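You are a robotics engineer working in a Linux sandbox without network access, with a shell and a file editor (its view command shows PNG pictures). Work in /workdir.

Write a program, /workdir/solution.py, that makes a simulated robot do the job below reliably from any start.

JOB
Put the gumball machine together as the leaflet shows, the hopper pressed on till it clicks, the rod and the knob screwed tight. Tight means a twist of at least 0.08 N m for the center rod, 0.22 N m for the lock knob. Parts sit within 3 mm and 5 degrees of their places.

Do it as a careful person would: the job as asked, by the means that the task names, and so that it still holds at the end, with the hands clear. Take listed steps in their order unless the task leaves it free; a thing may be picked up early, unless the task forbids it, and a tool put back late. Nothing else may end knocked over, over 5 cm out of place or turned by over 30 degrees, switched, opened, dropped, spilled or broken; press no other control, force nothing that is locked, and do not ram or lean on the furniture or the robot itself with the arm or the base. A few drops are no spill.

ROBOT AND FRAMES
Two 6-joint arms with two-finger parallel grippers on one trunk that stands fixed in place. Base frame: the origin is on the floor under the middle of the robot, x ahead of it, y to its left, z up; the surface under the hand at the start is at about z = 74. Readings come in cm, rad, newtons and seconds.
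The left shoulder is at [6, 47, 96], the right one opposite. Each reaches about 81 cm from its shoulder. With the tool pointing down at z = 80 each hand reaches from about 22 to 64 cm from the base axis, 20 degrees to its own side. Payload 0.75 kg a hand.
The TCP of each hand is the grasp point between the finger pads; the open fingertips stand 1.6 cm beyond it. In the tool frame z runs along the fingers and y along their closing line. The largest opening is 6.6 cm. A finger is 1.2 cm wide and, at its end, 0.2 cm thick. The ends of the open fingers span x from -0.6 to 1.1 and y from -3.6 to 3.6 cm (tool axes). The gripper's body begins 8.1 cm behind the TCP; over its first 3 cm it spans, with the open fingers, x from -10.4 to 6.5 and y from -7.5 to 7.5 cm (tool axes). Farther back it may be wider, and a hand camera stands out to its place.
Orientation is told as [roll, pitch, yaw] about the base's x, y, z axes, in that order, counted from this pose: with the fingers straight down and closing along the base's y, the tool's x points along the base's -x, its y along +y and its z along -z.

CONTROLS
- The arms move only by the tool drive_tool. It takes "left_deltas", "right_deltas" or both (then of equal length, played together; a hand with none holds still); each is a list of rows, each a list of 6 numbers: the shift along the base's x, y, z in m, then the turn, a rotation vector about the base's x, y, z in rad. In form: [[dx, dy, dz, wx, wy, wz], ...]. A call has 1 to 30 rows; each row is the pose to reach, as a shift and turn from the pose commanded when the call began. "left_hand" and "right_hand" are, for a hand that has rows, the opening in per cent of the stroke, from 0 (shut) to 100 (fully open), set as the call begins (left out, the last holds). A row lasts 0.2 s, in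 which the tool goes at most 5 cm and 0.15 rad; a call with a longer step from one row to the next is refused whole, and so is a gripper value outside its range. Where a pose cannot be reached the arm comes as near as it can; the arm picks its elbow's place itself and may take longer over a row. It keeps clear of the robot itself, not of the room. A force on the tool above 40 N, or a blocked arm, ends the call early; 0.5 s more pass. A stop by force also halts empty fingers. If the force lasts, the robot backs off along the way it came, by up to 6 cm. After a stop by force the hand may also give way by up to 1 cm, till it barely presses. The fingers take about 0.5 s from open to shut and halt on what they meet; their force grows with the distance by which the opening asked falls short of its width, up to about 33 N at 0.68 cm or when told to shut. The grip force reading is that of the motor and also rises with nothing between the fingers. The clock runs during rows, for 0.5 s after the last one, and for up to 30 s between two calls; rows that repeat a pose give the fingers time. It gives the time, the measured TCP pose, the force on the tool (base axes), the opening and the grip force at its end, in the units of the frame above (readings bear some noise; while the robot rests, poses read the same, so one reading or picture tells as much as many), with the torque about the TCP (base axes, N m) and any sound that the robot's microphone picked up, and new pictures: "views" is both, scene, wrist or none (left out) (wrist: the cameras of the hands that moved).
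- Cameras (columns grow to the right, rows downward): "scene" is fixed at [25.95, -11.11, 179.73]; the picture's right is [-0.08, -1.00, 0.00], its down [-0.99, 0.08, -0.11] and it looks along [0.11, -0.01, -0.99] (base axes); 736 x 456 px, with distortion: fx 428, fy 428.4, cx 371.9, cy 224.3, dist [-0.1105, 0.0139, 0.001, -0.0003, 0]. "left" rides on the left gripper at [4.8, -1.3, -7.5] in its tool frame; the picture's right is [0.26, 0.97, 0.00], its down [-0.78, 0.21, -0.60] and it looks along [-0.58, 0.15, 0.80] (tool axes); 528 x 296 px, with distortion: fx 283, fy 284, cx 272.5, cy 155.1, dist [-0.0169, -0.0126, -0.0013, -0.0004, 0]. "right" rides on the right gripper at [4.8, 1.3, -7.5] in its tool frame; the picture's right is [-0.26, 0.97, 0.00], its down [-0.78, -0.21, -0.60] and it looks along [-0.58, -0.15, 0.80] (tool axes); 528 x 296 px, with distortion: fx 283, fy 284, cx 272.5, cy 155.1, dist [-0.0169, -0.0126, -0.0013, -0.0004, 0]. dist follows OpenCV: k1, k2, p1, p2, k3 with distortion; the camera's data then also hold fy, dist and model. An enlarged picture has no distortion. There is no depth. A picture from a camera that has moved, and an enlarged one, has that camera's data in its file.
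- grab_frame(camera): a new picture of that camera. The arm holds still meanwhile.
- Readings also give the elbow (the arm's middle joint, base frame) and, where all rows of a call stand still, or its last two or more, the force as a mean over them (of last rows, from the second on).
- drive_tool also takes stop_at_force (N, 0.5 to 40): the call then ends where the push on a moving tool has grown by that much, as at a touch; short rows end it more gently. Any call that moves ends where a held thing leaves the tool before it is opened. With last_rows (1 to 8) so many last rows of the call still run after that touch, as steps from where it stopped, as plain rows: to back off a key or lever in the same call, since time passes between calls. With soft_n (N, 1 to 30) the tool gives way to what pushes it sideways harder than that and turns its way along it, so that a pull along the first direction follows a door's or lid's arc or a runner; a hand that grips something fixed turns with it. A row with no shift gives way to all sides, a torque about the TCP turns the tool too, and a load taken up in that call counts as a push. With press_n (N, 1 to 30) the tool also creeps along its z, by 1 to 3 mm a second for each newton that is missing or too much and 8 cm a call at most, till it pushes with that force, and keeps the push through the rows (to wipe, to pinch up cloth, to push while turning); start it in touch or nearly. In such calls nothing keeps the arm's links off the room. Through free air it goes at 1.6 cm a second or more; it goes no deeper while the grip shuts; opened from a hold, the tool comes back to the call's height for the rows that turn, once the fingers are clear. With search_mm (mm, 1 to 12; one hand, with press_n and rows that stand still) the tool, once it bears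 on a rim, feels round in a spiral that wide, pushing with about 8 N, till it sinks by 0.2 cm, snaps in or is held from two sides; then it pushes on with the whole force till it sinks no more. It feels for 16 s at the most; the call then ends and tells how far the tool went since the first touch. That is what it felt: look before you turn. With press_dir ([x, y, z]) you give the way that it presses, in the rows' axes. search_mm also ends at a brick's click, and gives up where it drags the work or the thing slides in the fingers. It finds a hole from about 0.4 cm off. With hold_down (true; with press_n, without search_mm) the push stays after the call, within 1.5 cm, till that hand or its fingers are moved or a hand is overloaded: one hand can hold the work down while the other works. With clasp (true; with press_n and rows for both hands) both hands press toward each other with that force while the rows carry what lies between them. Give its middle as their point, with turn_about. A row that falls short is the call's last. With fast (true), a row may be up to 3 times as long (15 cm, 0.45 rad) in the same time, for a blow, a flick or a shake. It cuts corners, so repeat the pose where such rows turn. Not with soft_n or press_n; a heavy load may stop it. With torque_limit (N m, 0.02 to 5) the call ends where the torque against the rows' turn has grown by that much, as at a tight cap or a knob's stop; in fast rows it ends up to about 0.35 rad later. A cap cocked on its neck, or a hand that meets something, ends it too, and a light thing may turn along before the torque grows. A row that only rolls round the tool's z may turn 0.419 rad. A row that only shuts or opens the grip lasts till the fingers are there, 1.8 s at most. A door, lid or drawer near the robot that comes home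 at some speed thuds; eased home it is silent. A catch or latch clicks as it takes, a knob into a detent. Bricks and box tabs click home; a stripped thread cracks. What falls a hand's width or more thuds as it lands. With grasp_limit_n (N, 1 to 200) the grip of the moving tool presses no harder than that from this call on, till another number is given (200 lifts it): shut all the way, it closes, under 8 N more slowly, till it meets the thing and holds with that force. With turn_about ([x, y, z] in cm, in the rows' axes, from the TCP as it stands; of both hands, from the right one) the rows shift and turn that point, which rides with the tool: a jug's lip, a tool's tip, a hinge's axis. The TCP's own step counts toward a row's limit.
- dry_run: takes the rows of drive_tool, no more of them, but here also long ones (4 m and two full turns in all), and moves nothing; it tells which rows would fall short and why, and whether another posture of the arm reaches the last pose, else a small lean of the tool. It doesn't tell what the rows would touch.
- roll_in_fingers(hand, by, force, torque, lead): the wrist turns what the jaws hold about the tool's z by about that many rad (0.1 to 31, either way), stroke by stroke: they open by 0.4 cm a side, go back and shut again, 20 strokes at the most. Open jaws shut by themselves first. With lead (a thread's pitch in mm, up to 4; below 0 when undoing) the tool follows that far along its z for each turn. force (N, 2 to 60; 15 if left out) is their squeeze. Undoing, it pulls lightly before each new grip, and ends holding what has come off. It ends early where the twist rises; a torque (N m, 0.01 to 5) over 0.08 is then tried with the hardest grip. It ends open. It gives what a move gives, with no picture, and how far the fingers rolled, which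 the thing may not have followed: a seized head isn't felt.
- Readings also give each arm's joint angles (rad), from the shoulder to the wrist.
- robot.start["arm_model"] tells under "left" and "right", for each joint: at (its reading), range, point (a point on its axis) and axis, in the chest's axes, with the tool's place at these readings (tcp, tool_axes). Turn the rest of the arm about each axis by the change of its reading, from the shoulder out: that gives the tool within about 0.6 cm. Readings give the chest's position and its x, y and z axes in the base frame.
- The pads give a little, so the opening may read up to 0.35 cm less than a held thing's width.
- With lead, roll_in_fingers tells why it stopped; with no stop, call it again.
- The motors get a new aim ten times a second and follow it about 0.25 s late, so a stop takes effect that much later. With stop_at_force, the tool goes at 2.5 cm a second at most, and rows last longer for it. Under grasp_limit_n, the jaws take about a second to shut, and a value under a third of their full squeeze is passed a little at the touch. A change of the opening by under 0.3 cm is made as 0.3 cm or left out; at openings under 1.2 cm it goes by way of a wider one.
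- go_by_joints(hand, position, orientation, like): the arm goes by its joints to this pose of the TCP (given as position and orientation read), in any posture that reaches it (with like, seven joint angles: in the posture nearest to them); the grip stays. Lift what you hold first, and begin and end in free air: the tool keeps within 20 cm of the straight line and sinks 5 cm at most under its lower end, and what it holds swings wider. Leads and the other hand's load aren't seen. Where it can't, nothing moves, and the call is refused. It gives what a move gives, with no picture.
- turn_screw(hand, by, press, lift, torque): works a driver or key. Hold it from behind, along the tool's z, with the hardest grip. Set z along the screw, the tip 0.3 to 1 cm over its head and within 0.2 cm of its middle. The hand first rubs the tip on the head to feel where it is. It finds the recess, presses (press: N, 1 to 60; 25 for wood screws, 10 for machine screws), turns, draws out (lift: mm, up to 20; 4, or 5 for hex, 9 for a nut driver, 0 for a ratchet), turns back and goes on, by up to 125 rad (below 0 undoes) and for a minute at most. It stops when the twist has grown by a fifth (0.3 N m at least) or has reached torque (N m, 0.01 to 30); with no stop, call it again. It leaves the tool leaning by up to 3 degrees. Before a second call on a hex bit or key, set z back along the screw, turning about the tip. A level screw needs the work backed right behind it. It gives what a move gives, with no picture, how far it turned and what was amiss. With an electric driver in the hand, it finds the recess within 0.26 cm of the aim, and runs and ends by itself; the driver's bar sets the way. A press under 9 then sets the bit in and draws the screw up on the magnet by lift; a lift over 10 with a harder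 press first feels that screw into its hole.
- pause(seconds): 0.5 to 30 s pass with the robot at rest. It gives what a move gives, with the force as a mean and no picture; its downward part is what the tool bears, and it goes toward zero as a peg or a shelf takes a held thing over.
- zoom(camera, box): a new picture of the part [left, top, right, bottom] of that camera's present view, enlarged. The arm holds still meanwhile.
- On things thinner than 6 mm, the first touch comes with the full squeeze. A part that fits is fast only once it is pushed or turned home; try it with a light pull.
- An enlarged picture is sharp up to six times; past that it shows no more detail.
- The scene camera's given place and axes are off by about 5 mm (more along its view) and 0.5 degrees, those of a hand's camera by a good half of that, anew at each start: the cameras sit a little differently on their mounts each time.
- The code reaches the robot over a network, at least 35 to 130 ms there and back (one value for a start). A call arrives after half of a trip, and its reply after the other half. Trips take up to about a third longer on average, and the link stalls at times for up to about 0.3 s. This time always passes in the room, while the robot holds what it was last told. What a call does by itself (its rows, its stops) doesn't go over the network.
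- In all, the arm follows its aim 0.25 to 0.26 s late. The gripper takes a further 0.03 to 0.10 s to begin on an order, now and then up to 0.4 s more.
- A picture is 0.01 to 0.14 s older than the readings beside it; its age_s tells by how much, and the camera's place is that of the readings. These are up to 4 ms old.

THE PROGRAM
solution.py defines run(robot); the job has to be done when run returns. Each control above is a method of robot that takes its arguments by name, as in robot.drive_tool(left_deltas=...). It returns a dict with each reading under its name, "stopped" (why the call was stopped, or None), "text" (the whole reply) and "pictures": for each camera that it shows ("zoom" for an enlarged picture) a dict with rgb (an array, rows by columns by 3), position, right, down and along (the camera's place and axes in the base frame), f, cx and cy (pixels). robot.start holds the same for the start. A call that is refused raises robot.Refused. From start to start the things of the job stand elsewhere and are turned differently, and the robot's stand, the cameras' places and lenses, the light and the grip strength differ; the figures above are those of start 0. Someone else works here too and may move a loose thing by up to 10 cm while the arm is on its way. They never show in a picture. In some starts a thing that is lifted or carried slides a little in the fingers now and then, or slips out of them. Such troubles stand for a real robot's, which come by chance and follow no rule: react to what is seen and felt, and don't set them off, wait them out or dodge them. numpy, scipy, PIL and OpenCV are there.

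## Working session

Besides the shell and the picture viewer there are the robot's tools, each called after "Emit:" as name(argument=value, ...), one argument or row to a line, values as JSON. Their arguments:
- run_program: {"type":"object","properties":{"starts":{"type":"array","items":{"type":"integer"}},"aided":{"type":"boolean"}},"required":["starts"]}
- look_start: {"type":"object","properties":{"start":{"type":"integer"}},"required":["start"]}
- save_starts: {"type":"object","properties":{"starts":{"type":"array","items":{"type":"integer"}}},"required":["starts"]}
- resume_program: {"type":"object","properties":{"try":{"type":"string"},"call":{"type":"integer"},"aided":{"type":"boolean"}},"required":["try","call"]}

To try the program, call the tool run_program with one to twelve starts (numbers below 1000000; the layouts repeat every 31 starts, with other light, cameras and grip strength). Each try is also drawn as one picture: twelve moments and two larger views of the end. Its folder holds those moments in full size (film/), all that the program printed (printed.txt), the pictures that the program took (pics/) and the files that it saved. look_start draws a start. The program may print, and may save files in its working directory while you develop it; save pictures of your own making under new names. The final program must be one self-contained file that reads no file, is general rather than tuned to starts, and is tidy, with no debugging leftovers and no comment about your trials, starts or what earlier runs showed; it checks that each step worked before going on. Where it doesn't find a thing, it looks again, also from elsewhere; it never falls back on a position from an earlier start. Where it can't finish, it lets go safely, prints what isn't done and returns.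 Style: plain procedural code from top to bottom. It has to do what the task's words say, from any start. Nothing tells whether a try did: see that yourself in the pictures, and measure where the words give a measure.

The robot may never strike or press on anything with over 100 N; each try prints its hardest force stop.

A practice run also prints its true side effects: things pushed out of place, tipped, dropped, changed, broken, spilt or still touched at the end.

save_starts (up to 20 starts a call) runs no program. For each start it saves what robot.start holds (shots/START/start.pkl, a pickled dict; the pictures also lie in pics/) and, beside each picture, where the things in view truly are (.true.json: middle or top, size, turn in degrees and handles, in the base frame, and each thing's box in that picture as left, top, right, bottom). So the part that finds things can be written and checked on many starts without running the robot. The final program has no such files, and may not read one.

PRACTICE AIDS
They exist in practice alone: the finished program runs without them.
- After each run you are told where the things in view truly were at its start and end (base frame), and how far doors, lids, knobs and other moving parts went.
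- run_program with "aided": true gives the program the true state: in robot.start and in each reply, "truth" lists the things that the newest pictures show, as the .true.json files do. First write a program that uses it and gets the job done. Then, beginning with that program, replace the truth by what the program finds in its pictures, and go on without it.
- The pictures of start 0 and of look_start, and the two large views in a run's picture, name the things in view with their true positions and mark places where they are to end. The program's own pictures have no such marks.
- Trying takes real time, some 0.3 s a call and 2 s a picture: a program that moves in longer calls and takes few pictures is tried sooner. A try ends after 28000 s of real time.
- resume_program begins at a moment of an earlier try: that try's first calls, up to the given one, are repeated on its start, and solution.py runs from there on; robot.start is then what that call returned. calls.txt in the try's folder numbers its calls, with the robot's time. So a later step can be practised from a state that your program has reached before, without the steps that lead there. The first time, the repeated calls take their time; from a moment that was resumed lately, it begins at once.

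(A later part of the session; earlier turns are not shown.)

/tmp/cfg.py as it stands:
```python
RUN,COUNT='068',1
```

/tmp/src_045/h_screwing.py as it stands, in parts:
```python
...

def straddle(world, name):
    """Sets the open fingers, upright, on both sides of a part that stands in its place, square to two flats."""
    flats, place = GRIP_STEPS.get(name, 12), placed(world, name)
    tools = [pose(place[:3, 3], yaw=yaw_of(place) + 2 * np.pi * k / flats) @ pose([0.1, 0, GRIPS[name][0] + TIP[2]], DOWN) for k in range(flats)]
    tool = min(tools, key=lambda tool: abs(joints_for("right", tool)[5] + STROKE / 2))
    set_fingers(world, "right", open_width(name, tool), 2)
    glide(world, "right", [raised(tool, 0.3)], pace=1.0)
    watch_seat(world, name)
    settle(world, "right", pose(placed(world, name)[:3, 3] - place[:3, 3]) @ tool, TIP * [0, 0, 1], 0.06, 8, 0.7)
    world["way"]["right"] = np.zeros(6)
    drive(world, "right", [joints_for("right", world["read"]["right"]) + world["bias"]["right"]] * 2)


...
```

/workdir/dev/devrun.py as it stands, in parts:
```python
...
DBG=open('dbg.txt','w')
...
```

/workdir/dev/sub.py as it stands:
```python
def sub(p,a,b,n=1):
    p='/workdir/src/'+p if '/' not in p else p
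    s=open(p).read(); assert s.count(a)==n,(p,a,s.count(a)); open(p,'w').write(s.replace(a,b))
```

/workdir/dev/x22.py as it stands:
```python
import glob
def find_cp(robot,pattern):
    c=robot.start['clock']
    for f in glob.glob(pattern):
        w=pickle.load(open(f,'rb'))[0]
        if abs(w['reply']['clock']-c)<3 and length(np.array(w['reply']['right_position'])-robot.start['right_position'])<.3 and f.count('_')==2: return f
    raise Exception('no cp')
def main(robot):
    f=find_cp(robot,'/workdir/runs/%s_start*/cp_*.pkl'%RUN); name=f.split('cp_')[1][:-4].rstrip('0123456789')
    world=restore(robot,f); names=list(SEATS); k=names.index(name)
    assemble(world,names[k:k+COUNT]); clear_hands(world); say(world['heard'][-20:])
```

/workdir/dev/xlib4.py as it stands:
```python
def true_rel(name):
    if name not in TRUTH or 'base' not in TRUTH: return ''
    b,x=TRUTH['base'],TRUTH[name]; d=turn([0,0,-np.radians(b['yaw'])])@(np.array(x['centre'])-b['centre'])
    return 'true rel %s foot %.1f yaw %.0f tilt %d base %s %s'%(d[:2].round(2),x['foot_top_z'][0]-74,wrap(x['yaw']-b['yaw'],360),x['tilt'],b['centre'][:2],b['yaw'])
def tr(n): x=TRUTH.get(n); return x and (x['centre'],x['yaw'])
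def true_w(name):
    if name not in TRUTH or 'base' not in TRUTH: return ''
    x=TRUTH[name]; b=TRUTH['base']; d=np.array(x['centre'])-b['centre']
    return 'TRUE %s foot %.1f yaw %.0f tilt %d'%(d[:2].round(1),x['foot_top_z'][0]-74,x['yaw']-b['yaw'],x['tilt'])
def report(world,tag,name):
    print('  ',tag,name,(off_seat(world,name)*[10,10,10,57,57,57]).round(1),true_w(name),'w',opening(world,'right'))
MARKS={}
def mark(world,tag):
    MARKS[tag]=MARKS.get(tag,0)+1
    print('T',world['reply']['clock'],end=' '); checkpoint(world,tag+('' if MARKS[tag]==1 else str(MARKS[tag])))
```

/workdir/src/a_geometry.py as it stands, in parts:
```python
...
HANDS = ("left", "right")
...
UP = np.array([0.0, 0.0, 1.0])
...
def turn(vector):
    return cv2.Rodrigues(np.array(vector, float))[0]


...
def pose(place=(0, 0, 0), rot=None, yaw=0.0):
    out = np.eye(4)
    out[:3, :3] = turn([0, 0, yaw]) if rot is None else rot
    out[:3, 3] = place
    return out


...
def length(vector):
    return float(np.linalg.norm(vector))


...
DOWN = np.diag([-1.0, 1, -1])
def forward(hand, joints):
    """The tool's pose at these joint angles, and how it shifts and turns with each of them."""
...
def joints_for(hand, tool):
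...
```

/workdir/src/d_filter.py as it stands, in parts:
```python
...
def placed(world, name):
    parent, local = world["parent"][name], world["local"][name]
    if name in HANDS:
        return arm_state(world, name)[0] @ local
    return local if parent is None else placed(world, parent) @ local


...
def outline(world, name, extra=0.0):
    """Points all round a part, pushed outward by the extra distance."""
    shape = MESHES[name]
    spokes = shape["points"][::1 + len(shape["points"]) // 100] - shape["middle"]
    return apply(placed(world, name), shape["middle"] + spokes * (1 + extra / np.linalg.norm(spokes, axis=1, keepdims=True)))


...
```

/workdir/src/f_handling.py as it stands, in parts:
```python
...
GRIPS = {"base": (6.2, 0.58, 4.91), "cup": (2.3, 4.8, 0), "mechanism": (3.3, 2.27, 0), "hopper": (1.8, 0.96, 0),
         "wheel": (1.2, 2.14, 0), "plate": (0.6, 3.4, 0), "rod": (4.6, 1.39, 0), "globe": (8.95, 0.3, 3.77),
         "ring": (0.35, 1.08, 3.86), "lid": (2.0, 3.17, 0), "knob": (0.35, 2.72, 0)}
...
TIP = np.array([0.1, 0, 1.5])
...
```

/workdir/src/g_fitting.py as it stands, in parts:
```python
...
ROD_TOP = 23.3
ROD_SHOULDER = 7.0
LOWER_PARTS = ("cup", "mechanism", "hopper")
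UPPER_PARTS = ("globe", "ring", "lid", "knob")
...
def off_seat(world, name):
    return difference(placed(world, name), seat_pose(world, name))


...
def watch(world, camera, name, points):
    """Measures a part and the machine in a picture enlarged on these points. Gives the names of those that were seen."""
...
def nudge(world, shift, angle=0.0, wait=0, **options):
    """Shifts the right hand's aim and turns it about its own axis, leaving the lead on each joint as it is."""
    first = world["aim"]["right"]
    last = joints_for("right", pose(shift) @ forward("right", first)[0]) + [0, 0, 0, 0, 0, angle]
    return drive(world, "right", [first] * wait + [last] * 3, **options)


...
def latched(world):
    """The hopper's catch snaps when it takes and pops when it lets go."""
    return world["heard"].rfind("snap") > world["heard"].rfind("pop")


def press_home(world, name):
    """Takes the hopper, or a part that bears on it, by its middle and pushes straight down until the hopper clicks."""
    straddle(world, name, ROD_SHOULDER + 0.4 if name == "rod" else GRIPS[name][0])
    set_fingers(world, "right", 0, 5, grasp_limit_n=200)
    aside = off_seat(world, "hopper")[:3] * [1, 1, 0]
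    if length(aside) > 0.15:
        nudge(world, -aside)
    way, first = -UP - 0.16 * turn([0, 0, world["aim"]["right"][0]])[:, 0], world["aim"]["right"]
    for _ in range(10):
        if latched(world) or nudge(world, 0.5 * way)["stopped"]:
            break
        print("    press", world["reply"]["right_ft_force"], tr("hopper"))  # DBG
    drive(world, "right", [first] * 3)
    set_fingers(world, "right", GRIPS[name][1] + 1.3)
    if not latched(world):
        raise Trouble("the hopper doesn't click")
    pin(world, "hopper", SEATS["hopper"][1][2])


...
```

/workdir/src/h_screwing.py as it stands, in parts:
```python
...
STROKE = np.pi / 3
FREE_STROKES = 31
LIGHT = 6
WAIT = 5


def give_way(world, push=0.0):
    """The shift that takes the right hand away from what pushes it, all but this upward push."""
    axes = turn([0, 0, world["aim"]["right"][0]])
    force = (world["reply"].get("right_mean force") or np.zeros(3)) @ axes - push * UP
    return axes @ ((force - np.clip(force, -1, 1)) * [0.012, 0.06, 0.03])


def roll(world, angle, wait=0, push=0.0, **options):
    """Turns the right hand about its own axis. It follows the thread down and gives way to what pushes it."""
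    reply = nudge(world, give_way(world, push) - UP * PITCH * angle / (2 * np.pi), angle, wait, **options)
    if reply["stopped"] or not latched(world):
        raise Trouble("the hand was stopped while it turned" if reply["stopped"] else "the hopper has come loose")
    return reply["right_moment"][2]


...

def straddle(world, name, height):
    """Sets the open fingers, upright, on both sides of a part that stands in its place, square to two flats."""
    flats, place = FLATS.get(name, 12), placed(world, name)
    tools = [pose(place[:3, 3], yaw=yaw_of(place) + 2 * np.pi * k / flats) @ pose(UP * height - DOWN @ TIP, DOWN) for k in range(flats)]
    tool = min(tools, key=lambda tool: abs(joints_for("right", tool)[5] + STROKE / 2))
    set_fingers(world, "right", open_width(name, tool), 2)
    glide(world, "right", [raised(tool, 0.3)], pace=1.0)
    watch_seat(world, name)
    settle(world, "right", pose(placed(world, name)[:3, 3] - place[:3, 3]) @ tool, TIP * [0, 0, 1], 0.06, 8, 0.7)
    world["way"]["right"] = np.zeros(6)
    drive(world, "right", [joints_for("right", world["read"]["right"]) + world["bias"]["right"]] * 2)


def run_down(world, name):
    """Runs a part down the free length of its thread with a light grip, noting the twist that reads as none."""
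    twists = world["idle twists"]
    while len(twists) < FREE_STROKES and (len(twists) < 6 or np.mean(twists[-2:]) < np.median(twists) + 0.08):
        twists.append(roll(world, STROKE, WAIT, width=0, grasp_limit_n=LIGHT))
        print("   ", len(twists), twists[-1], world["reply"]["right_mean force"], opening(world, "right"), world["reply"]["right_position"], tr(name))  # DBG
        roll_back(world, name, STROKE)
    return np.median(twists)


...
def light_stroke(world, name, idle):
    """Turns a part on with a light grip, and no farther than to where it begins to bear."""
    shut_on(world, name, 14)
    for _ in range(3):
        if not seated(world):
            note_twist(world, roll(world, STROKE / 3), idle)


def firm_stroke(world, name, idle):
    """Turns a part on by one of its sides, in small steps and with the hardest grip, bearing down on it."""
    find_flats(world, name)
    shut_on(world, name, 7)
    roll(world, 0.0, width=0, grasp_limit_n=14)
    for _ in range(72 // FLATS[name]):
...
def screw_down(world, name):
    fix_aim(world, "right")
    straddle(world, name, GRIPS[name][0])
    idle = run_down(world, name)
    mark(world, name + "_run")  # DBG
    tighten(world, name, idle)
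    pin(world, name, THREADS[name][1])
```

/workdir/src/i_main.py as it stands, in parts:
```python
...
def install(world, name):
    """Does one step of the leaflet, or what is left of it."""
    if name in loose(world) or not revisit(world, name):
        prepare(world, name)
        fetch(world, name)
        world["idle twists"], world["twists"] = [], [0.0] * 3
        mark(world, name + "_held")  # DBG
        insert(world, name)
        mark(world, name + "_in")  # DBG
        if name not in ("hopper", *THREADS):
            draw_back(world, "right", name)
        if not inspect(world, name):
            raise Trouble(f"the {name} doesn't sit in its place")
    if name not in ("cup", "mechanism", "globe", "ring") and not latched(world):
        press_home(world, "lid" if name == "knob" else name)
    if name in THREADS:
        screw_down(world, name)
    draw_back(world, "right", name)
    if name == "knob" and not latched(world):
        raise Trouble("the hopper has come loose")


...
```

```bash
cd /workdir; for f in runs/06[028]_start*/dbg.txt; do grep -B1 -A1 -m1 "heard: snap" $f | grep press | head -1 | sed 's/.*, \([-0-9.]*\)\] (.*/\1/' | tr '\n' ' '; done; echo; grep -E "press|snap" runs/068_start37/dbg.txt | head -9; sed -n 3,52p runs/071_start37/dbg.txt | grep -E "hopper|rod|base" | cut -c1-100
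```

```text
20.8 17.5 20.3 18.0 22.0 20.3 17.5 17.6 20.6 20.7 18.7 19.9 18.4 17.8 22.9 19.5 21.9 18.6 21.6 19.5 17.6 18.9 20.6 19.1 18.7 22.2 20.9 18.1 19.1 19.3 
    press [0.6, -0.5, 8.8] ([40.8, -12.7, 85.1], 85.0)
    press [-0.4, -1.9, 12.5] ([40.8, -12.7, 85.1], 85.0)
    press [-0.9, -2.1, 16.5] ([40.8, -12.7, 85.1], 85.0)
    press [-2.6, -3.7, 19.0] ([40.8, -12.7, 85.1], 85.0)
    press [-3.1, -2.9, 19.6] ([40.8, -12.7, 85.1], 85.0)
    press [-2.3, -2.4, 20.6] ([40.8, -12.7, 85.1], 85.0)
   #370 drive_tool: heard: snap
    press [-5.6, -5.3, 27.7] ([40.8, -12.7, 85.0], 85.0)
    press [-0.1, -0.2, 5.2] ([40.5, -12.9, 85.1], 85.0)
   obs0 #7 scene base n103 m0.60 s5 [ 1.1  0.4  2.2 -0.  -0.   0.2]
   obs6 #12 left base n154 m0.63 s1 [-1.1 -1.1 -0.6  0.   0.  -0.4]
   obs7 #12 left rod n149 m0.78 s4 [-2.7 -2.  -3.3  1.  -0.5  1.4]
   obs10 #12 left hopper n221 m0.64 s3 [-0.5  1.6  0.5 -0.7  0.1 -1.2]
   obs13 #13 right base none
   obs14 #13 right rod n359 m0.63 s4 [ 0.6  0.4  0.9 -0.4 -1.1  0.1]
   obs17 #13 right hopper n297 m0.69 s4 [ 0.4  0.  -1.6  0.1 -0.   0.3]
   obs20 #14 left rod n326 m0.76 s10 [ 0.6  1.7  0.1 -0.   0.7  0.5]
   obs21 #14 left rod n329 m0.77 s4 [ 0.9  1.8 -1.3  0.   0.   0.5]
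   obs22 #15 right rod n444 m0.67 s0 [-0.1  0.1 -0.1 -0.  -0.4  0.2]
   obs25 #15 right hopper n379 m0.68 s4 [ 0.3  0.  -1.   0.  -0.1  0.1]
   obs28 #15 right base none
   obs29 #16 left rod n167 m0.86 s2 [ 1.2  3.7 -1.2 -0.1  0.1  1. ]
   obs32 #16 left hopper n315 m0.59 s5 [ 0.1 -3.4 -0.5  0.2 -0.1 -0.2]
   obs35 #16 left base n63 m0.61 s2 [ 0.1  1.7  0.8  0.  -0.  -0.1]
   inspected rod [ 0.4  0.1 -1.1 -0.3 -0.1  0.3] TRUE [-0.3  0. ] foot 12.6 yaw 30 tilt 0 w 6.6
   obs36 #19 right rod n363 m0.62 s2 [-1.   1.6 -0.4  0.5  0.1  0. ]
   obs39 #19 right hopper n326 m0.60 s13 [ 0.3  0.2 -0.9 -0.2 -0.2 -0.1]
   obs42 #19 right base none
   obs43 #20 left rod n168 m0.86 s1 [ 0.6  3.1 -0.1 -0.1  0.1  0.9]
   obs46 #20 left hopper n290 m0.53 s4 [ 0.1 -0.5 -0.1  0.   0.   0.6]
```

```bash
cd /workdir; cat > /tmp/e.py <<'E'
from sub import sub
sub('g_fitting.py','''    aside = off_seat(world, "hopper")[:3] * [1, 1, 0]
    if length(aside) > 0.15:
        nudge(world, -aside)
    way, first = -UP - 0.16 * turn([0, 0, world["aim"]["right"][0]])[:, 0], world["aim"]["right"]
    for _ in range(10):
        if latched(world) or nudge(world, 0.5 * way)["stopped"]:
            break
''','''    for _ in range(5):
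        for camera in HANDS:
            watch(world, camera, "hopper", np.vstack([outline(world, other, 0.7) for other in ("base", "hopper")]))
        aside = off_seat(world, "hopper")[:3] * [1, 1, 0]
        report(world, "centring", "hopper")  # DBG
        if length(aside) < 0.13:
            break
        nudge(world, -aside)
    way, first = -UP - 0.16 * turn([0, 0, world["aim"]["right"][0]])[:, 0], world["aim"]["right"]
    for _ in range(12):
        if latched(world) or world["reply"]["right_ft_force"][2] > 30 or nudge(world, 0.5 * way)["stopped"]:
            break
''')
E
dev/py /tmp/e.py;  dev/mk.sh dev/xlib4.py dev/x22.py /tmp/cfg.py
```

```text
(no output)
```

Emit:
resume_program(
  try="068_start37",
  call=714,
  aided=true,
)

```text
start 37: the program ran to its end; ended at 1524 s after 217 calls; force stops 0; side effects: none; picture: runs/072_start37/film.png
truly, at the start (base frame, cm): machine base middle [45.9, -8.7, 78.5], turned 84.0 degrees; coin cup middle [30.1, -0.3, 75.9], turned -167.0 degrees; coin mechanism middle [30.3, 16.8, 76.2], turned -58.0 degrees; candy wheel middle [55.4, 8.0, 75.2], turned 154.0 degrees; brush plate middle [61.0, 21.1, 74.8], turned 149.0 degrees; globe middle [60.3, -33.1, 78.8], turned 0.0 degrees; sealing ring middle [28.6, -32.6, 74.6], turned 146.0 degrees; machine lid middle [44.4, -35.3, 75.5], turned 75.0 degrees; hopper middle [43.2, 20.4, 76.5], turned -165.0 degrees; center rod middle [58.3, -17.5, 79.9], turned 90.0 degrees; lock knob middle [38.3, 7.3, 75.0], turned 91.0 degrees; green tray middle [51.6, 54.5, 75.4], turned -90.0 degrees; green plug middle [46.7, -51.3, 74.6], turned -90.0 degrees; price flag middle [68.8, 49.0, 78.8], turned -90.0 degrees
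truly, at the end (base frame, cm): machine base middle [40.5, -12.9, 78.5], turned 86.0 degrees; coin mechanism middle [45.6, -13.4, 80.7], turned 86.0 degrees; candy wheel middle [40.5, -12.8, 85.0], turned 86.0 degrees; brush plate middle [40.8, -12.9, 85.4], turned 85.0 degrees; globe middle [60.3, -33.1, 78.8], turned 0.0 degrees; sealing ring middle [28.6, -32.6, 74.6], turned 146.0 degrees; machine lid middle [44.4, -35.3, 75.5], turned 75.0 degrees; hopper middle [40.5, -12.9, 85.1], turned 85.0 degrees; center rod middle [40.5, -12.9, 92.2], turned 117.0 degrees; lock knob middle [38.3, 7.3, 75.0], turned 91.0 degrees; gumball machine leaflet middle [80.3, -3.9, 87.3], turned -89.0 degrees; green plug middle [46.7, -51.3, 74.6], turned -90.0 degrees
Traceback (most recent call last):
  File "solution.py", line 2104, in run
    try: main(Proxy(robot))
         ~~~~^^^^^^^^^^^^^^
  File "solution.py", line 2146, in main
    assemble(world,names[k:k+COUNT]); clear_hands(world); say(world['heard'][-20:])
    ~~~~~~~~^^^^^^^^^^^^^^^^^^^^^^^^
  File "solution.py", line 2037, in assemble
    install(world, todo[0])
    ~~~~~~~^^^^^^^^^^^^^^^^
  File "solution.py", line 2011, in install
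    press_home(world, "lid" if name == "knob" else name)
    ~~~~~~~~~~^^^^^^^^^^^^^^^^^^^^^^^^^^^^^^^^^^^^^^^^^^
  File "solution.py", line 1814, in press_home
    raise Trouble("the hopper doesn't click")
<run_path>.Trouble: the hopper doesn't click
```

```bash
cd /workdir; grep -v " obs" runs/072_start37/dbg.txt | cut -c1-110 | head -34;  tail -4 runs/072_start37/dbg.txt
```

```text
T 1200.5
CHECKPOINT rod 714
   inspected rod [ 0.4  0.1 -1.1 -0.3 -0.1  0. ] TRUE [-0.3  0. ] foot 12.6 yaw 30 tilt 0 w 6.6
   centring hopper [-2.9 -0.1  0.1  0.2 -0.1 -1.1] TRUE [-0.3  0. ] foot 8.5 yaw -1 tilt 0 w 0.5
   centring hopper [-0.5 -0.2  1.8  0.  -0.5 -0.1] TRUE [0. 0.] foot 8.6 yaw 0 tilt 0 w 0.5
    press [-0.4, -0.1, 6.2] ([40.5, -12.9, 85.1], 86.0)
    press [0.7, 1.3, 12.9] ([40.5, -12.9, 85.1], 86.0)
    press [0.6, 0.4, 14.9] ([40.5, -12.9, 85.1], 86.0)
    press [1.3, 1.0, 18.4] ([40.5, -12.9, 85.1], 85.0)
    press [0.4, 1.4, 20.6] ([40.5, -12.9, 85.1], 85.0)
    press [1.3, 1.8, 21.0] ([40.5, -12.9, 85.1], 85.0)
    press [1.2, 0.2, 25.9] ([40.5, -12.9, 85.0], 86.0)
    press [0.2, -1.0, 31.2] ([40.5, -12.9, 85.0], 86.0)
rod: the hopper doesn't click; trying again
T 1260.4
CHECKPOINT rod2 755
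   inspected rod [ 0.5 -0.1 -1.1 -0.1  0.1  1.3] TRUE [-0.2  0. ] foot 12.8 yaw 30 tilt 0 w 6.6
   centring hopper [-2.3  0.6  1.3 -0.1 -0.3 -0. ] TRUE [-0.2  0. ] foot 8.6 yaw 0 tilt 0 w 0.5
   centring hopper [-2.1  0.6  1.4 -0.1 -0.2 -0. ] TRUE [-0.2  0. ] foot 8.6 yaw 0 tilt 0 w 0.5
   centring hopper [ 0.3 -0.1  2.4 -0.2 -0.3  0.1] TRUE [0. 0.] foot 8.8 yaw 0 tilt 0 w 0.5
    press [-0.8, -1.1, 0.4] ([40.5, -12.9, 85.3], 86.0)
    press [-0.7, -0.6, 11.9] ([40.5, -12.9, 85.1], 86.0)
    press [1.0, 1.6, 14.1] ([40.5, -12.9, 85.1], 86.0)
    press [-0.6, 1.0, 15.6] ([40.5, -12.9, 85.1], 86.0)
    press [-0.1, 1.4, 19.6] ([40.5, -12.9, 85.1], 85.0)
    press [0.4, 1.0, 20.3] ([40.5, -12.9, 85.1], 85.0)
    press [0.7, 1.9, 23.9] ([40.6, -12.9, 85.0], 86.0)
    press [0.3, 0.1, 29.1] ([40.6, -12.9, 85.0], 86.0)
    press [-0.6, 0.6, 34.5] ([40.6, -12.9, 85.0], 86.0)
rod: the hopper doesn't click; trying again
T 1333.5
CHECKPOINT rod3 805
   inspected rod [ 0.1 -0.1 -1.3  0.8 -0.1  1.2] TRUE [0. 0.] foot 12.8 yaw 31 tilt 0 w 6.6
   centring hopper [-0.  -0.2  1.5 -0.6 -0.1  0.2] TRUE [0. 0.] foot 8.6 yaw 0 tilt 0 w 0.5
    raise Trouble("the hopper doesn't click")
<run_path>.Trouble: the hopper doesn't click

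cpu 21 calls 217
```

```bash
cd /workdir; cat > /tmp/e.py <<'E'
from sub import sub
sub('h_screwing.py','''def straddle(world, name, height):''','''def straddle(world, name):''')
sub('h_screwing.py','''pose(UP * height - DOWN @ TIP, DOWN)''','''pose(UP * GRIPS[name][0] - DOWN @ TIP, DOWN)''')
sub('h_screwing.py','''    straddle(world, name, GRIPS[name][0])
''','''    straddle(world, name)
''')
sub('g_fitting.py','''    straddle(world, name, ROD_SHOULDER + 0.4 if name == "rod" else GRIPS[name][0])
''','''    straddle(world, name)
''')
sub('g_fitting.py','''ROD_SHOULDER = 7.0
''','')
sub('h_screwing.py','''    if reply["stopped"] or not latched(world):''','''    if reply["stopped"] or "pop" in str(reply.get("heard")):''')
sub('i_main.py','''    if name not in ("cup", "mechanism", "globe", "ring") and not latched(world):''','''    if name in ("hopper", "wheel", "plate", "lid", "knob") and not latched(world):''')
sub('h_screwing.py','''roll(world, STROKE, WAIT, width=0, grasp_limit_n=LIGHT)''','''roll(world, STROKE, 5, width=0, grasp_limit_n=6)''')
sub('h_screwing.py','''LIGHT = 6
WAIT = 5
''','')
E
dev/py /tmp/e.py; echo "RUN,COUNT='068',5" > /tmp/cfg.py; dev/mk.sh dev/xlib4.py dev/x22.py /tmp/cfg.py
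```

```text
(no output)
```

Emit:
resume_program(
  try="068_start37",
  call=714,
  aided=true,
)

```text
start 37: the program ran to its end; ended at 2641 s after 819 calls; force stops 0; side effects: none; picture: runs/073_start37/film.png
truly, at the start (base frame, cm): machine base middle [45.9, -8.7, 78.5], turned 84.0 degrees; coin cup middle [30.1, -0.3, 75.9], turned -167.0 degrees; coin mechanism middle [30.3, 16.8, 76.2], turned -58.0 degrees; candy wheel middle [55.4, 8.0, 75.2], turned 154.0 degrees; brush plate middle [61.0, 21.1, 74.8], turned 149.0 degrees; globe middle [60.3, -33.1, 78.8], turned 0.0 degrees; sealing ring middle [28.6, -32.6, 74.6], turned 146.0 degrees; machine lid middle [44.4, -35.3, 75.5], turned 75.0 degrees; hopper middle [43.2, 20.4, 76.5], turned -165.0 degrees; center rod middle [58.3, -17.5, 79.9], turned 90.0 degrees; lock knob middle [38.3, 7.3, 75.0], turned 91.0 degrees; green tray middle [51.6, 54.5, 75.4], turned -90.0 degrees; green plug middle [46.7, -51.3, 74.6], turned -90.0 degrees; price flag middle [68.8, 49.0, 78.8], turned -90.0 degrees
truly, at the end (base frame, cm): machine base middle [40.5, -12.9, 78.5], turned 85.0 degrees; candy wheel middle [40.5, -12.9, 84.9], turned 86.0 degrees; brush plate middle [40.7, -13.0, 85.3], turned 82.0 degrees; globe middle [40.4, -13.0, 88.4], turned 57.0 degrees; sealing ring middle [40.4, -13.1, 93.1], turned 142.0 degrees; machine lid middle [40.5, -13.0, 94.6], turned 73.0 degrees; hopper middle [40.5, -12.9, 85.0], turned 85.0 degrees; center rod middle [40.5, -12.9, 91.8], turned 115.0 degrees; lock knob middle [40.5, -12.9, 97.2], turned 3.0 degrees; green lead middle [36.0, -56.5, 74.3]; green plug middle [46.7, -61.7, 74.6], turned -90.0 degrees; green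 plug middle [46.7, -51.3, 74.6], turned -90.0 degrees; blue plug middle [46.8, -68.3, 74.6], turned -90.0 degrees; green tray middle [51.6, 54.5, 75.4], turned -90.0 degrees
snappopsnappopsnap
```

```bash
cd /workdir; grep -E "trying again|Stopped|put together|pop|thud|snap|centring|press|inspected|Traceback" runs/073_start37/dbg.txt | cut -c1-110 | head -34; grep -B8 "CHECKPOINT globe " runs/073_start37/dbg.txt | cut -c1-110
```

```text
   inspected rod [ 0.4  0.1 -1.1 -0.3 -0.1  0.1] TRUE [-0.3  0. ] foot 12.6 yaw 30 tilt 0 w 6.6
   inspected globe [ 1.9  0.2 -0.5  0.6  0.5  0.6] TRUE [-0.1 -0.1] foot 9.6 yaw -28 tilt 0 w 1.43
   inspected ring [ 0.6 -1.1 -2.3 -0.6  0.3  1.3] TRUE [-0.2  0.2] foot 18.5 yaw 55 tilt 0 w 2.14
   inspected lid [ 0.6  0.7  0.7 -0.3  0.1 -0.1] TRUE [-0.2  0.1] foot 19.0 yaw -14 tilt 0 w 4.28
   centring hopper [-3.5  2.5  0.1  0.3  0.2 -1.8] TRUE [-0.1  0. ] foot 8.5 yaw -1 tilt 0 w 3.07
   centring hopper [-3.   2.3  0.5  0.4  0.2 -1.6] TRUE [-0.1  0. ] foot 8.5 yaw -1 tilt 0 w 3.07
   centring hopper [-1.9  2.5  0.8  0.7  0.2 -1.6] TRUE [0. 0.] foot 8.5 yaw -2 tilt 0 w 3.07
   centring hopper [-1.3  2.5  1.2  0.8  0.2 -1.6] TRUE [0. 0.] foot 8.5 yaw -2 tilt 0 w 3.07
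   centring hopper [-0.7  1.9  1.6  0.9  0.3 -1.5] TRUE [ 0.  -0.1] foot 8.5 yaw -2 tilt 1 w 3.07
    press [-0.2, 5.0, 9.2] ([40.6, -13.0, 85.1], 85.0)
    press [-1.6, 5.0, 12.4] ([40.6, -13.0, 85.1], 85.0)
    press [-0.3, 5.6, 14.5] ([40.6, -13.0, 85.1], 85.0)
    press [-1.6, 5.5, 18.2] ([40.6, -13.0, 85.1], 85.0)
   #455 drive_tool: heard: snap
    press [-1.9, 6.7, 19.7] ([40.5, -12.9, 85.0], 85.0)
   #456 drive_tool: heard: pop
lid: the hopper doesn't click; trying again
   inspected lid [-0.1  0.3  0.5 -0.2  0.1 -0.7] TRUE [-0.1  0. ] foot 19.2 yaw -13 tilt 0 w 6.57
   centring hopper [-1.5  2.3  1.5  0.2 -0.2  0.4] TRUE [0. 0.] foot 8.6 yaw -1 tilt 0 w 3.07
   centring hopper [ 0.2  2.1  1.7  0.7 -0.2  0.3] TRUE [0. 0.] foot 8.6 yaw -1 tilt 0 w 3.07
   centring hopper [-0.   3.   2.1  1.2 -0.3  0.7] TRUE [0. 0.] foot 8.6 yaw -1 tilt 0 w 3.07
   centring hopper [ 0.2  2.3  2.2  1.6 -0.4  0.7] TRUE [ 0.  -0.1] foot 8.6 yaw -1 tilt 0 w 3.07
   centring hopper [ 0.3  2.2  0.9  1.5 -0.6  0.5] TRUE [ 0.  -0.1] foot 8.5 yaw -1 tilt 1 w 3.07
    press [3.8, 6.5, 8.2] ([40.5, -13.0, 85.1], 85.0)
    press [3.6, 7.0, 10.7] ([40.5, -13.0, 85.1], 85.0)
    press [3.5, 7.7, 12.6] ([40.5, -13.0, 85.1], 85.0)
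    press [3.6, 7.5, 16.3] ([40.5, -13.0, 85.1], 85.0)
    press [5.7, 8.3, 18.7] ([40.5, -13.0, 85.1], 85.0)
    press [4.9, 7.6, 20.3] ([40.5, -13.0, 85.1], 85.0)
    press [4.7, 8.3, 24.1] ([40.5, -13.0, 85.1], 85.0)
    press [3.7, 8.4, 31.2] ([40.4, -13.0, 85.1], 85.0)
lid: the hopper doesn't click; trying again
   inspected lid [-0.2 -0.2  0.2 -0.3  0.1 -1.1] TRUE [-0.1  0. ] foot 19.2 yaw -12 tilt 0 w 6.57
   centring hopper [-1.5  2.7  1.   0.5 -0.5 -0.3] TRUE [0.  0.1] foot 8.6 yaw -1 tilt 0 w 3.07
    0 -0.05 [0.52, -0.38, 0.4] 1.33 ([40.1, -12.9, 91.8], 156.0) ([40.5, -12.9, 78.5], 86.0)
    0 0.02 [0.29, -0.42, -0.2] 1.33 ([40.1, -12.9, 91.8], 137.0) ([40.5, -12.9, 78.5], 86.0)
    0 0.115 [-2.04, -2.78, -0.08] 1.33 ([40.1, -12.9, 91.8], 119.0) ([40.5, -12.9, 78.5], 86.0)
    flats [1.36, 1.4, 1.46, 1.52, 1.52, 1.49] -5
    0 0.125 [0.61, 0.35, 1.71] 1.27 ([40.2, -12.9, 91.8], 118.0) ([40.5, -12.9, 78.5], 86.0)
    0 0.185 [1.72, 1.57, 4.49] 1.3 ([40.2, -12.9, 91.8], 114.0) ([40.5, -12.9, 78.5], 86.0)
    0 0.38 [0.89, 0.14, 2.0] 1.33 ([40.2, -12.9, 91.8], 114.0) ([40.5, -12.9, 78.5], 86.0)
T 1425.0
CHECKPOINT globe 816
```

```bash
cd /workdir; cat > /tmp/e.py <<'E'
from sub import sub
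sub('g_fitting.py','''    for _ in range(5):
        for camera in HANDS:
            watch(world, camera, "hopper", np.vstack([outline(world, other, 0.7) for other in ("base", "hopper")]))
        aside = off_seat(world, "hopper")[:3] * [1, 1, 0]
        report(world, "centring", "hopper")  # DBG
        if length(aside) < 0.13:
            break
        nudge(world, -aside)
''','''    for _ in range(3):
        for camera in HANDS:
            watch(world, camera, "hopper", np.vstack([outline(world, other, 0.7) for other in ("base", "hopper")]))
        play = placed(world, "base")[:3, 1]
        aside = off_seat(world, "hopper")[:3] @ play
        report(world, "centring", "hopper")  # DBG
        if abs(aside) < 0.13:
            break
        nudge(world, -aside * play)
''')
sub('g_fitting.py''','''> 30 or nudge(world, 0.5 * way)["stopped"]:
            break
''','''> 30:
            break
        aside = give_way(world) * [1, 1, 0]
        first = joints_for("right", pose(aside) @ forward("right", first)[0])
        nudge(world, 0.5 * way + aside)
''')
E
dev/py /tmp/e.py; sed -n '/^def press_home/,/^def insert/p' src/g_fitting.py
```

```text
def press_home(world, name):
    """Takes the hopper, or a part that bears on it, by its middle and pushes straight down until the hopper clicks."""
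    straddle(world, name)
    set_fingers(world, "right", 0, 5, grasp_limit_n=200)
    for _ in range(3):
        for camera in HANDS:
            watch(world, camera, "hopper", np.vstack([outline(world, other, 0.7) for other in ("base", "hopper")]))
        play = placed(world, "base")[:3, 1]
        aside = off_seat(world, "hopper")[:3] @ play
        report(world, "centring", "hopper")  # DBG
        if abs(aside) < 0.13:
            break
        nudge(world, -aside * play)
    way, first = -UP - 0.16 * turn([0, 0, world["aim"]["right"][0]])[:, 0], world["aim"]["right"]
    for _ in range(12):
        if latched(world) or world["reply"]["right_ft_force"][2] > 30:
            break
        aside = give_way(world) * [1, 1, 0]
        first = joints_for("right", pose(aside) @ forward("right", first)[0])
        nudge(world, 0.5 * way + aside)
        print("    press", world["reply"]["right_ft_force"], tr("hopper"))  # DBG
    drive(world, "right", [first] * 3)
    set_fingers(world, "right", GRIPS[name][1] + 1.3)
    if not latched(world):
        raise Trouble("the hopper doesn't click")
    pin(world, "hopper", SEATS["hopper"][1][2])


def insert(world, name):
```

```bash
cd /workdir; cat > /tmp/e.py <<'E'
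from sub import sub
sub('g_fitting.py','''        if latched(world) or world["reply"]["right_ft_force"][2] > 30:''','''        if latched(world) or world["reply"]["stopped"] or world["reply"]["right_ft_force"][2] > 30:''')
E
dev/py /tmp/e.py; for r in 068_start34 068_start40 062_start29; do echo == $r; grep -B9 -A8 "didn't come between" runs/$r/dbg.txt | grep -v tried | cut -c1-130; done
```

```text
== 068_start34
   obs359 #396 scene knob none
   obs360 #397 scene knob n103 m0.74 s0 [ 1.9  1.8 -3.  -0.  -0.   0. ]
   fetch plate 0.2 0
   obs361 #400 right plate n363 m0.63 s0 [ 1.7 -1.6  0.6 -0.  -0.   0.5]
   obs362 #401 right plate n373 m0.62 s1 [-0.2  0.1  0.5  0.  -0.  -0. ]
   obs363 #403 right plate n355 m0.57 s2 [-1.   0.1  0.7  0.  -0.   0. ]
   obs364 #407 right plate n355 m0.54 s0 [-0.3  0.1  0.7  0.  -0.  -0. ]
   pick miss [-0.4  0.3 -0.2 -0.1  0.2 -0.1]
   width plate 2.91
plate: the plate didn't come between the fingers; trying again
T 643.6
CHECKPOINT plate2 412
   obs365 #418 scene base n62 m0.60 s0 [-0.3 -0.4  1.  -0.   0.  -0.1]
   obs366 #418 scene globe n500 m0.53 s0 [-1.8 -0.3  2.2  0.   0.   0. ]
   obs367 #418 scene ring n143 m0.77 s3 [  3.9   7.4 -14.8  -0.    0.   -0. ]
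   obs368 #418 scene lid n126 m0.75 s1 [-3.8 -1.8  9.4 -0.   0.  -0.3]
   obs369 #418 scene knob none
   obs370 #419 scene knob n105 m0.74 s0 [ 1.8  1.7 -2.8 -0.  -0.  -0.1]
== 068_start40
   obs53 #85 scene base n742 m0.65 s1 [ 0.2  0.1 -3.6 -0.   0.   0.1]
   slide right [-0.03 -2.56  0.15] 11 0
   obs54 #87 right base n610 m0.63 s1 [ 1.3 -1.  -0.6 -0.1 -0.2 -0.2]
   obs55 #88 right base n666 m0.61 s1 [ 0.2  0.  -0.4 -0.1 -0.1  0. ]
   obs56 #90 right base n453 m0.25 s18 [-2.9 -1.1 -2.2 -0.1  0.1 -0.1]
   obs57 #94 right base n279 m0.20 s0 [-0.3 -0.   0.1  0.  -0.   0. ]
   pick miss [ 0.2  0.5 -0.3  0.   0.1 -0.1]
   width base 0.0
cup: the base didn't come between the fingers; trying again
T 151.0
CHECKPOINT cup2 96
   obs58 #100 scene cup n87 m0.76 s5 [-2.6  0.7 12.3 -0.   0.  -0. ]
   obs59 #100 scene mechanism n83 m0.69 s1 [-0.2 -3.5 11.9 -0.  -0.  -0. ]
   obs60 #100 scene hopper n165 m0.84 s0 [-1.  -1.1  4.7  0.  -0.   0. ]
   obs61 #100 scene wheel n133 m0.83 s1 [ 1.8  0.5 -9.4 -0.  -0.  -0. ]
   obs62 #100 scene plate n83 m0.49 s1 [ 0.3 -1.   6.3  0.  -0.   0. ]
   obs63 #100 scene globe n500 m0.60 s6 [  5.6  -4.  -16.1   0.    0.    0.1]
== 062_start29
   obs130 #164 scene knob none
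   obs131 #165 scene knob n88 m0.68 s3 [-3.7 -5.5 -1.  -0.   0.  -1.4]
   relay mechanism 2.6 left [31.   0.5] 10
   obs132 #167 left mechanism n293 m0.69 s1 [-0.9  0.6  2.1 -0.1 -0.   0. ]
   obs133 #168 left mechanism n296 m0.70 s1 [-0.5  1.3  1.8  0.   0.  -0.1]
   obs134 #170 left mechanism n300 m0.72 s5 [ 0.7  0.3  1.2  0.1 -0.  -0.1]
   obs135 #174 left mechanism n300 m0.72 s1 [-0.3  0.6  0.8  0.  -0.1  0. ]
   pick miss [ 7.   4.2 11.6 -0.4 -1.   0.3]
   width mechanism 0.0
mechanism: the mechanism didn't come between the fingers; trying again
T 283.4
CHECKPOINT mechanism2 179
   obs136 #184 scene base n252 m0.69 s2 [-0.8  1.4  7.4  0.   0.  -0. ]
   obs137 #184 scene hopper n227 m0.71 s0 [ 0.9  0.7 -2.2 -0.   0.   0. ]
   obs138 #184 scene wheel n162 m0.88 s1 [-1.3  0.9  5.9 -0.  -0.   0.1]
   obs139 #184 scene plate n100 m0.56 s0 [-0.5 -0.   1.4  0.  -0.  -0.1]
   obs140 #184 scene globe n500 m0.49 s4 [  4.6  -5.  -15.2   0.    0.   -0.1]
   obs141 #184 scene ring n138 m0.80 s1 [ 0.7  0.7 -3.9 -0.  -0.   0. ]
```

```bash
cd /workdir; grep -v " obs\|tried" runs/068_start39/dbg.txt | cut -c1-130 | head -90
```

```text
T 30.9
CHECKPOINT cup 31
   slide right [-2.33 -8.92  0.01] 11 0
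   pick miss [-0.1 -0.4  1.  -0.   0.   0.2]
   width base 0.58
   fetch cup 0.3 0
   cup merits [np.float64(0.6204790244295086), np.float64(0.4809129519254038)]
   pick miss [ 0.9 -0.8 -1.  -0.2 -0.1 -0.1]
   width cup 4.88
T 115.5
CHECKPOINT cup_held 76
   over cup [-2.4 -2.  64.7 -0.1 -0.6 -0.7] TRUE [-2.2 -8.9] foot 10.6 yaw 180 tilt 1 w 4.88
   lined cup [-0.5 -0.1  7.3 -0.   0.3 -0.2] TRUE [-1.9 -8.8] foot 4.9 yaw 180 tilt 0 w 4.88
   other side cup [-0.3 -0.4  6.8 -0.   0.4 -0.3] TRUE [-1.9 -8.8] foot 4.9 yaw 180 tilt 0 w 4.88
   lined cup [ 0.  -0.2  9.   0.   0.1  0.1] TRUE [-1.8 -8.9] foot 5.1 yaw 182 tilt 0 w 4.88
    low 0.17 -0.02 [ 0.1 -0.2  7.1] [0.22, 0.35, 1.39]
    low 0.34 0.01 [ 0.1 -0.2  5.7] [0.28, 0.54, 1.07]
    low 0.51 0.06 [ 0.3 -0.4  4.5] [0.8, 0.57, 1.2]
    low 0.68 0.12 [-0.1 -0.2  3.4] [0.42, 0.1, 1.38]
    low 0.85 0.05 [-0.1 -0.2  1. ] [0.27, 0.18, 0.6]
    low 1.02 0.12 [ 0.4 -0.9  0. ] [0.1, -0.83, 2.38]
    low 1.19 0.22 [ 1.  -1.3 -0.7] [0.11, -0.83, 3.26]
    low 1.36 0.25 [ 1.6 -1.8 -2.1] [-0.14, -1.7, 3.41]
    low 1.53 0.27 [ 1.7 -2.7 -3.6] [0.09, -2.01, 4.42]
   lowered cup [ 1.4 -2.8 -3.7  0.1  0.  -0.1] TRUE [-1.6 -9.2] foot 3.8 yaw 182 tilt 1 w 4.88
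   lined cup [-0.8 -0.9 10.3  0.1 -0.2  0. ] TRUE [-1.9 -9. ] foot 5.2 yaw 182 tilt 1 w 4.88
   other side cup [-1.6 -2.   8.6  0.  -0.   0. ] TRUE [-2.  -9.1] foot 5.1 yaw 182 tilt 1 w 4.88
   lined cup [-0.1 -0.6  8.9 -0.  -0.1 -0. ] TRUE [-1.8 -9. ] foot 5.1 yaw 182 tilt 1 w 4.88
   lined cup [ 0.3 -0.1  8.4  0.1 -0.   0.1] TRUE [-1.8 -8.9] foot 5.0 yaw 182 tilt 1 w 4.88
    low 0.17 0.06 [ 0.1 -0.4  7.3] [0.3, 0.28, 0.92]
    low 0.34 0.06 [ 0.4 -0.1  5.7] [0.58, 0.21, 0.89]
    low 0.51 0.1 [ 0.4 -0.2  4.4] [0.52, 0.43, 1.05]
    low 0.68 0.09 [ 0.3 -0.3  2.6] [0.06, 0.07, 0.98]
    low 0.85 0.15 [ 1.  -0.2  1.5] [0.39, 0.52, 1.21]
    low 1.02 0.14 [ 1.6 -0.9 -0.3] [-0.18, -0.74, 2.64]
    low 1.19 0.24 [ 1.9 -1.4 -1. ] [0.09, -1.03, 2.64]
    low 1.36 0.36 [ 2.  -1.6 -1.5] [0.15, -1.42, 3.47]
    low 1.53 0.29 [ 2.2 -2.5 -3.9] [0.34, -1.85, 4.08]
   lowered cup [ 1.9 -2.7 -4.1  0.2  0.1 -0.1] TRUE [-1.6 -9.2] foot 3.8 yaw 182 tilt 1 w 4.88
   lined cup [ 1.4 -0.3  8.3 -0.1 -0.4  0.5] TRUE [-1.7 -8.9] foot 5.0 yaw 182 tilt 1 w 4.88
   other side cup [ 0.7 -1.1  6.5 -0.3 -0.3  0.5] TRUE [-1.8 -9. ] foot 4.9 yaw 182 tilt 1 w 4.88
   lined cup [ 0.2 -0.2  8.7 -0.   0.1 -0.1] TRUE [-1.8 -8.9] foot 5.1 yaw 181 tilt 1 w 4.88
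   lined cup [ 1.6 -0.2  9.7 -0.1 -0.1 -0.2] TRUE [-1.7 -8.9] foot 5.2 yaw 181 tilt 1 w 4.88
    low 0.35 -0.02 [1.5 0.1 6. ] [0.58, 0.31, 0.68]
    low 0.52 0.02 [1.6 0.1 4.7] [0.49, 0.48, 1.12]
    low 0.69 -0.02 [ 1.7 -0.3  2.6] [0.61, -0.07, 1.17]
    low 0.86 0.04 [ 1.6 -0.2  1.5] [0.86, 0.26, 0.95]
    low 1.03 0.02 [ 0.6 -1.  -0.4] [0.39, 0.17, 1.13]
    low 1.2 0.11 [ 1.  -1.  -1.2] [0.0, -0.61, 2.02]
    low 1.37 0.18 [ 1.7 -1.2 -2.2] [0.16, -0.88, 2.81]
    low 1.54 0.19 [ 1.9 -2.5 -3.8] [-0.37, -2.58, 4.38]
   lowered cup [ 1.7 -2.7 -3.7 -0.2  0.2 -0.2] TRUE [-1.6 -9.2] foot 3.8 yaw 181 tilt 1 w 4.88
   lined cup [-1.1 -0.7  9.3 -0.2 -0.3 -0. ] TRUE [-1.9 -9. ] foot 5.1 yaw 182 tilt 1 w 4.88
   other side cup [-2.  -2.2  7.6 -0.3 -0.2  0. ] TRUE [-2.  -9.1] foot 4.9 yaw 182 tilt 1 w 4.88
   lined cup [-1.5 -0.  10.4  0.1 -0.1 -0.2] TRUE [-2. -9.] foot 5.3 yaw 181 tilt 1 w 4.88
    low 0.35 0.03 [-1.8 -0.4  7.2] [0.38, 0.6, 0.89]
    low 0.52 -0.07 [-1.7 -0.4  4.5] [0.34, 0.32, 1.07]
    low 0.69 -0.07 [-1.4 -0.3  2.8] [0.11, 0.27, 1.04]
    low 0.86 -0.12 [-1.6 -0.4  0.6] [0.0, -0.05, 1.0]
    low 1.03 -0.11 [-1.5 -0.4 -1. ] [0.61, 0.37, 0.83]
    low 1.2 -0.06 [-1.5 -1.1 -2.2] [0.28, -0.22, 1.86]
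    low 1.37 0.02 [-0.7 -1.4 -3.1] [0.41, -1.06, 2.87]
    low 1.54 -0.03 [-0.5 -2.6 -5.3] [-0.69, -2.08, 4.12]
   lowered cup [-0.9 -2.9 -5.3 -0.2  0.2 -0.3] TRUE [-1.9 -9.3] foot 3.7 yaw 181 tilt 1 w 4.88
   lined cup [-0.1  0.9 12.3  0.2 -0.6 -0.3] TRUE [-1.8 -8.9] foot 5.4 yaw 181 tilt 1 w 4.88
   other side cup [-1.5  1.  10.   0.1 -0.5 -0.7] TRUE [-1.9 -9. ] foot 5.2 yaw 181 tilt 1 w 4.88
   lined cup [-2.2  1.4 10.1  0.5 -0.1 -0.2] TRUE [-1.8 -8.9] foot 5.2 yaw 182 tilt 1 w 4.88
   lined cup [-0.1  1.1  9.5  0.1  0.2 -0.1] TRUE [-1.6 -8.9] foot 5.1 yaw 182 tilt 1 w 4.88
    low 0.35 0.0 [-0.1  1.2  6. ] [0.57, 0.39, 1.01]
    low 0.52 -0.01 [-0.9  0.6  4.2] [-0.08, 0.21, 1.37]
    low 0.69 0.04 [-0.9  0.7  3. ] [0.45, 0.57, 0.73]
    low 0.86 0.04 [-0.5  0.3  1.3] [0.16, -0.07, 1.89]
    low 1.03 0.1 [-0.  -0.2  0.3] [0.34, -0.75, 2.56]
    low 1.2 0.08 [-0.4 -1.2 -1.7] [-0.7, -2.24, 3.56]
   lowered cup [-0.2 -1.6 -1.7 -0.1  0.2 -0.1] TRUE [-1.6 -9.2] foot 4.0 yaw 182 tilt 1 w 4.88
T 317.1
CHECKPOINT cup_in 226
   inspected cup [ 0.  0.  0. -0. -0. -0.] TRUE [-1.4 -9.1] foot 0.0 yaw 185 tilt 14 w 5.98
cup: the cup doesn't sit in its place; trying again
T 318.9
CHECKPOINT cup2 230
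   lost ['base']
   inspected cup [-0. -0. -0. -0. -0. -0.] TRUE [-1.4 -9.1] foot 0.0 yaw 185 tilt 14 w 6.58
   slide right [-5.    4.67 -0.07] 11 0
   pick miss [-0.5 -1.  -1.9 -0.1 -0.   0. ]
   width base 0.58
   fetch cup 0.4 0
cup: the cup isn't where it was; trying again
T 405.1
CHECKPOINT cup3 275
```

```bash
cd /workdir; ls; wc -l src/*; cat dev/mk.sh
```

```text
dev
pics
runs
shots
solution.py
src
start0
   177 src/a_geometry.py
    89 src/b_parts.py
   224 src/c_pictures.py
   202 src/d_filter.py
   208 src/d_finding.py
   281 src/e_moving.py
   184 src/f_handling.py
   253 src/f_planning.py
   248 src/g_fitting.py
   129 src/h_screwing.py
    63 src/i_main.py
  2058 total
#!/bin/bash
cd /workdir; cat src/*.py dev/devrun.py "$@" > solution.py; python3 -m py_compile solution.py && rm -rf __pycache__
```

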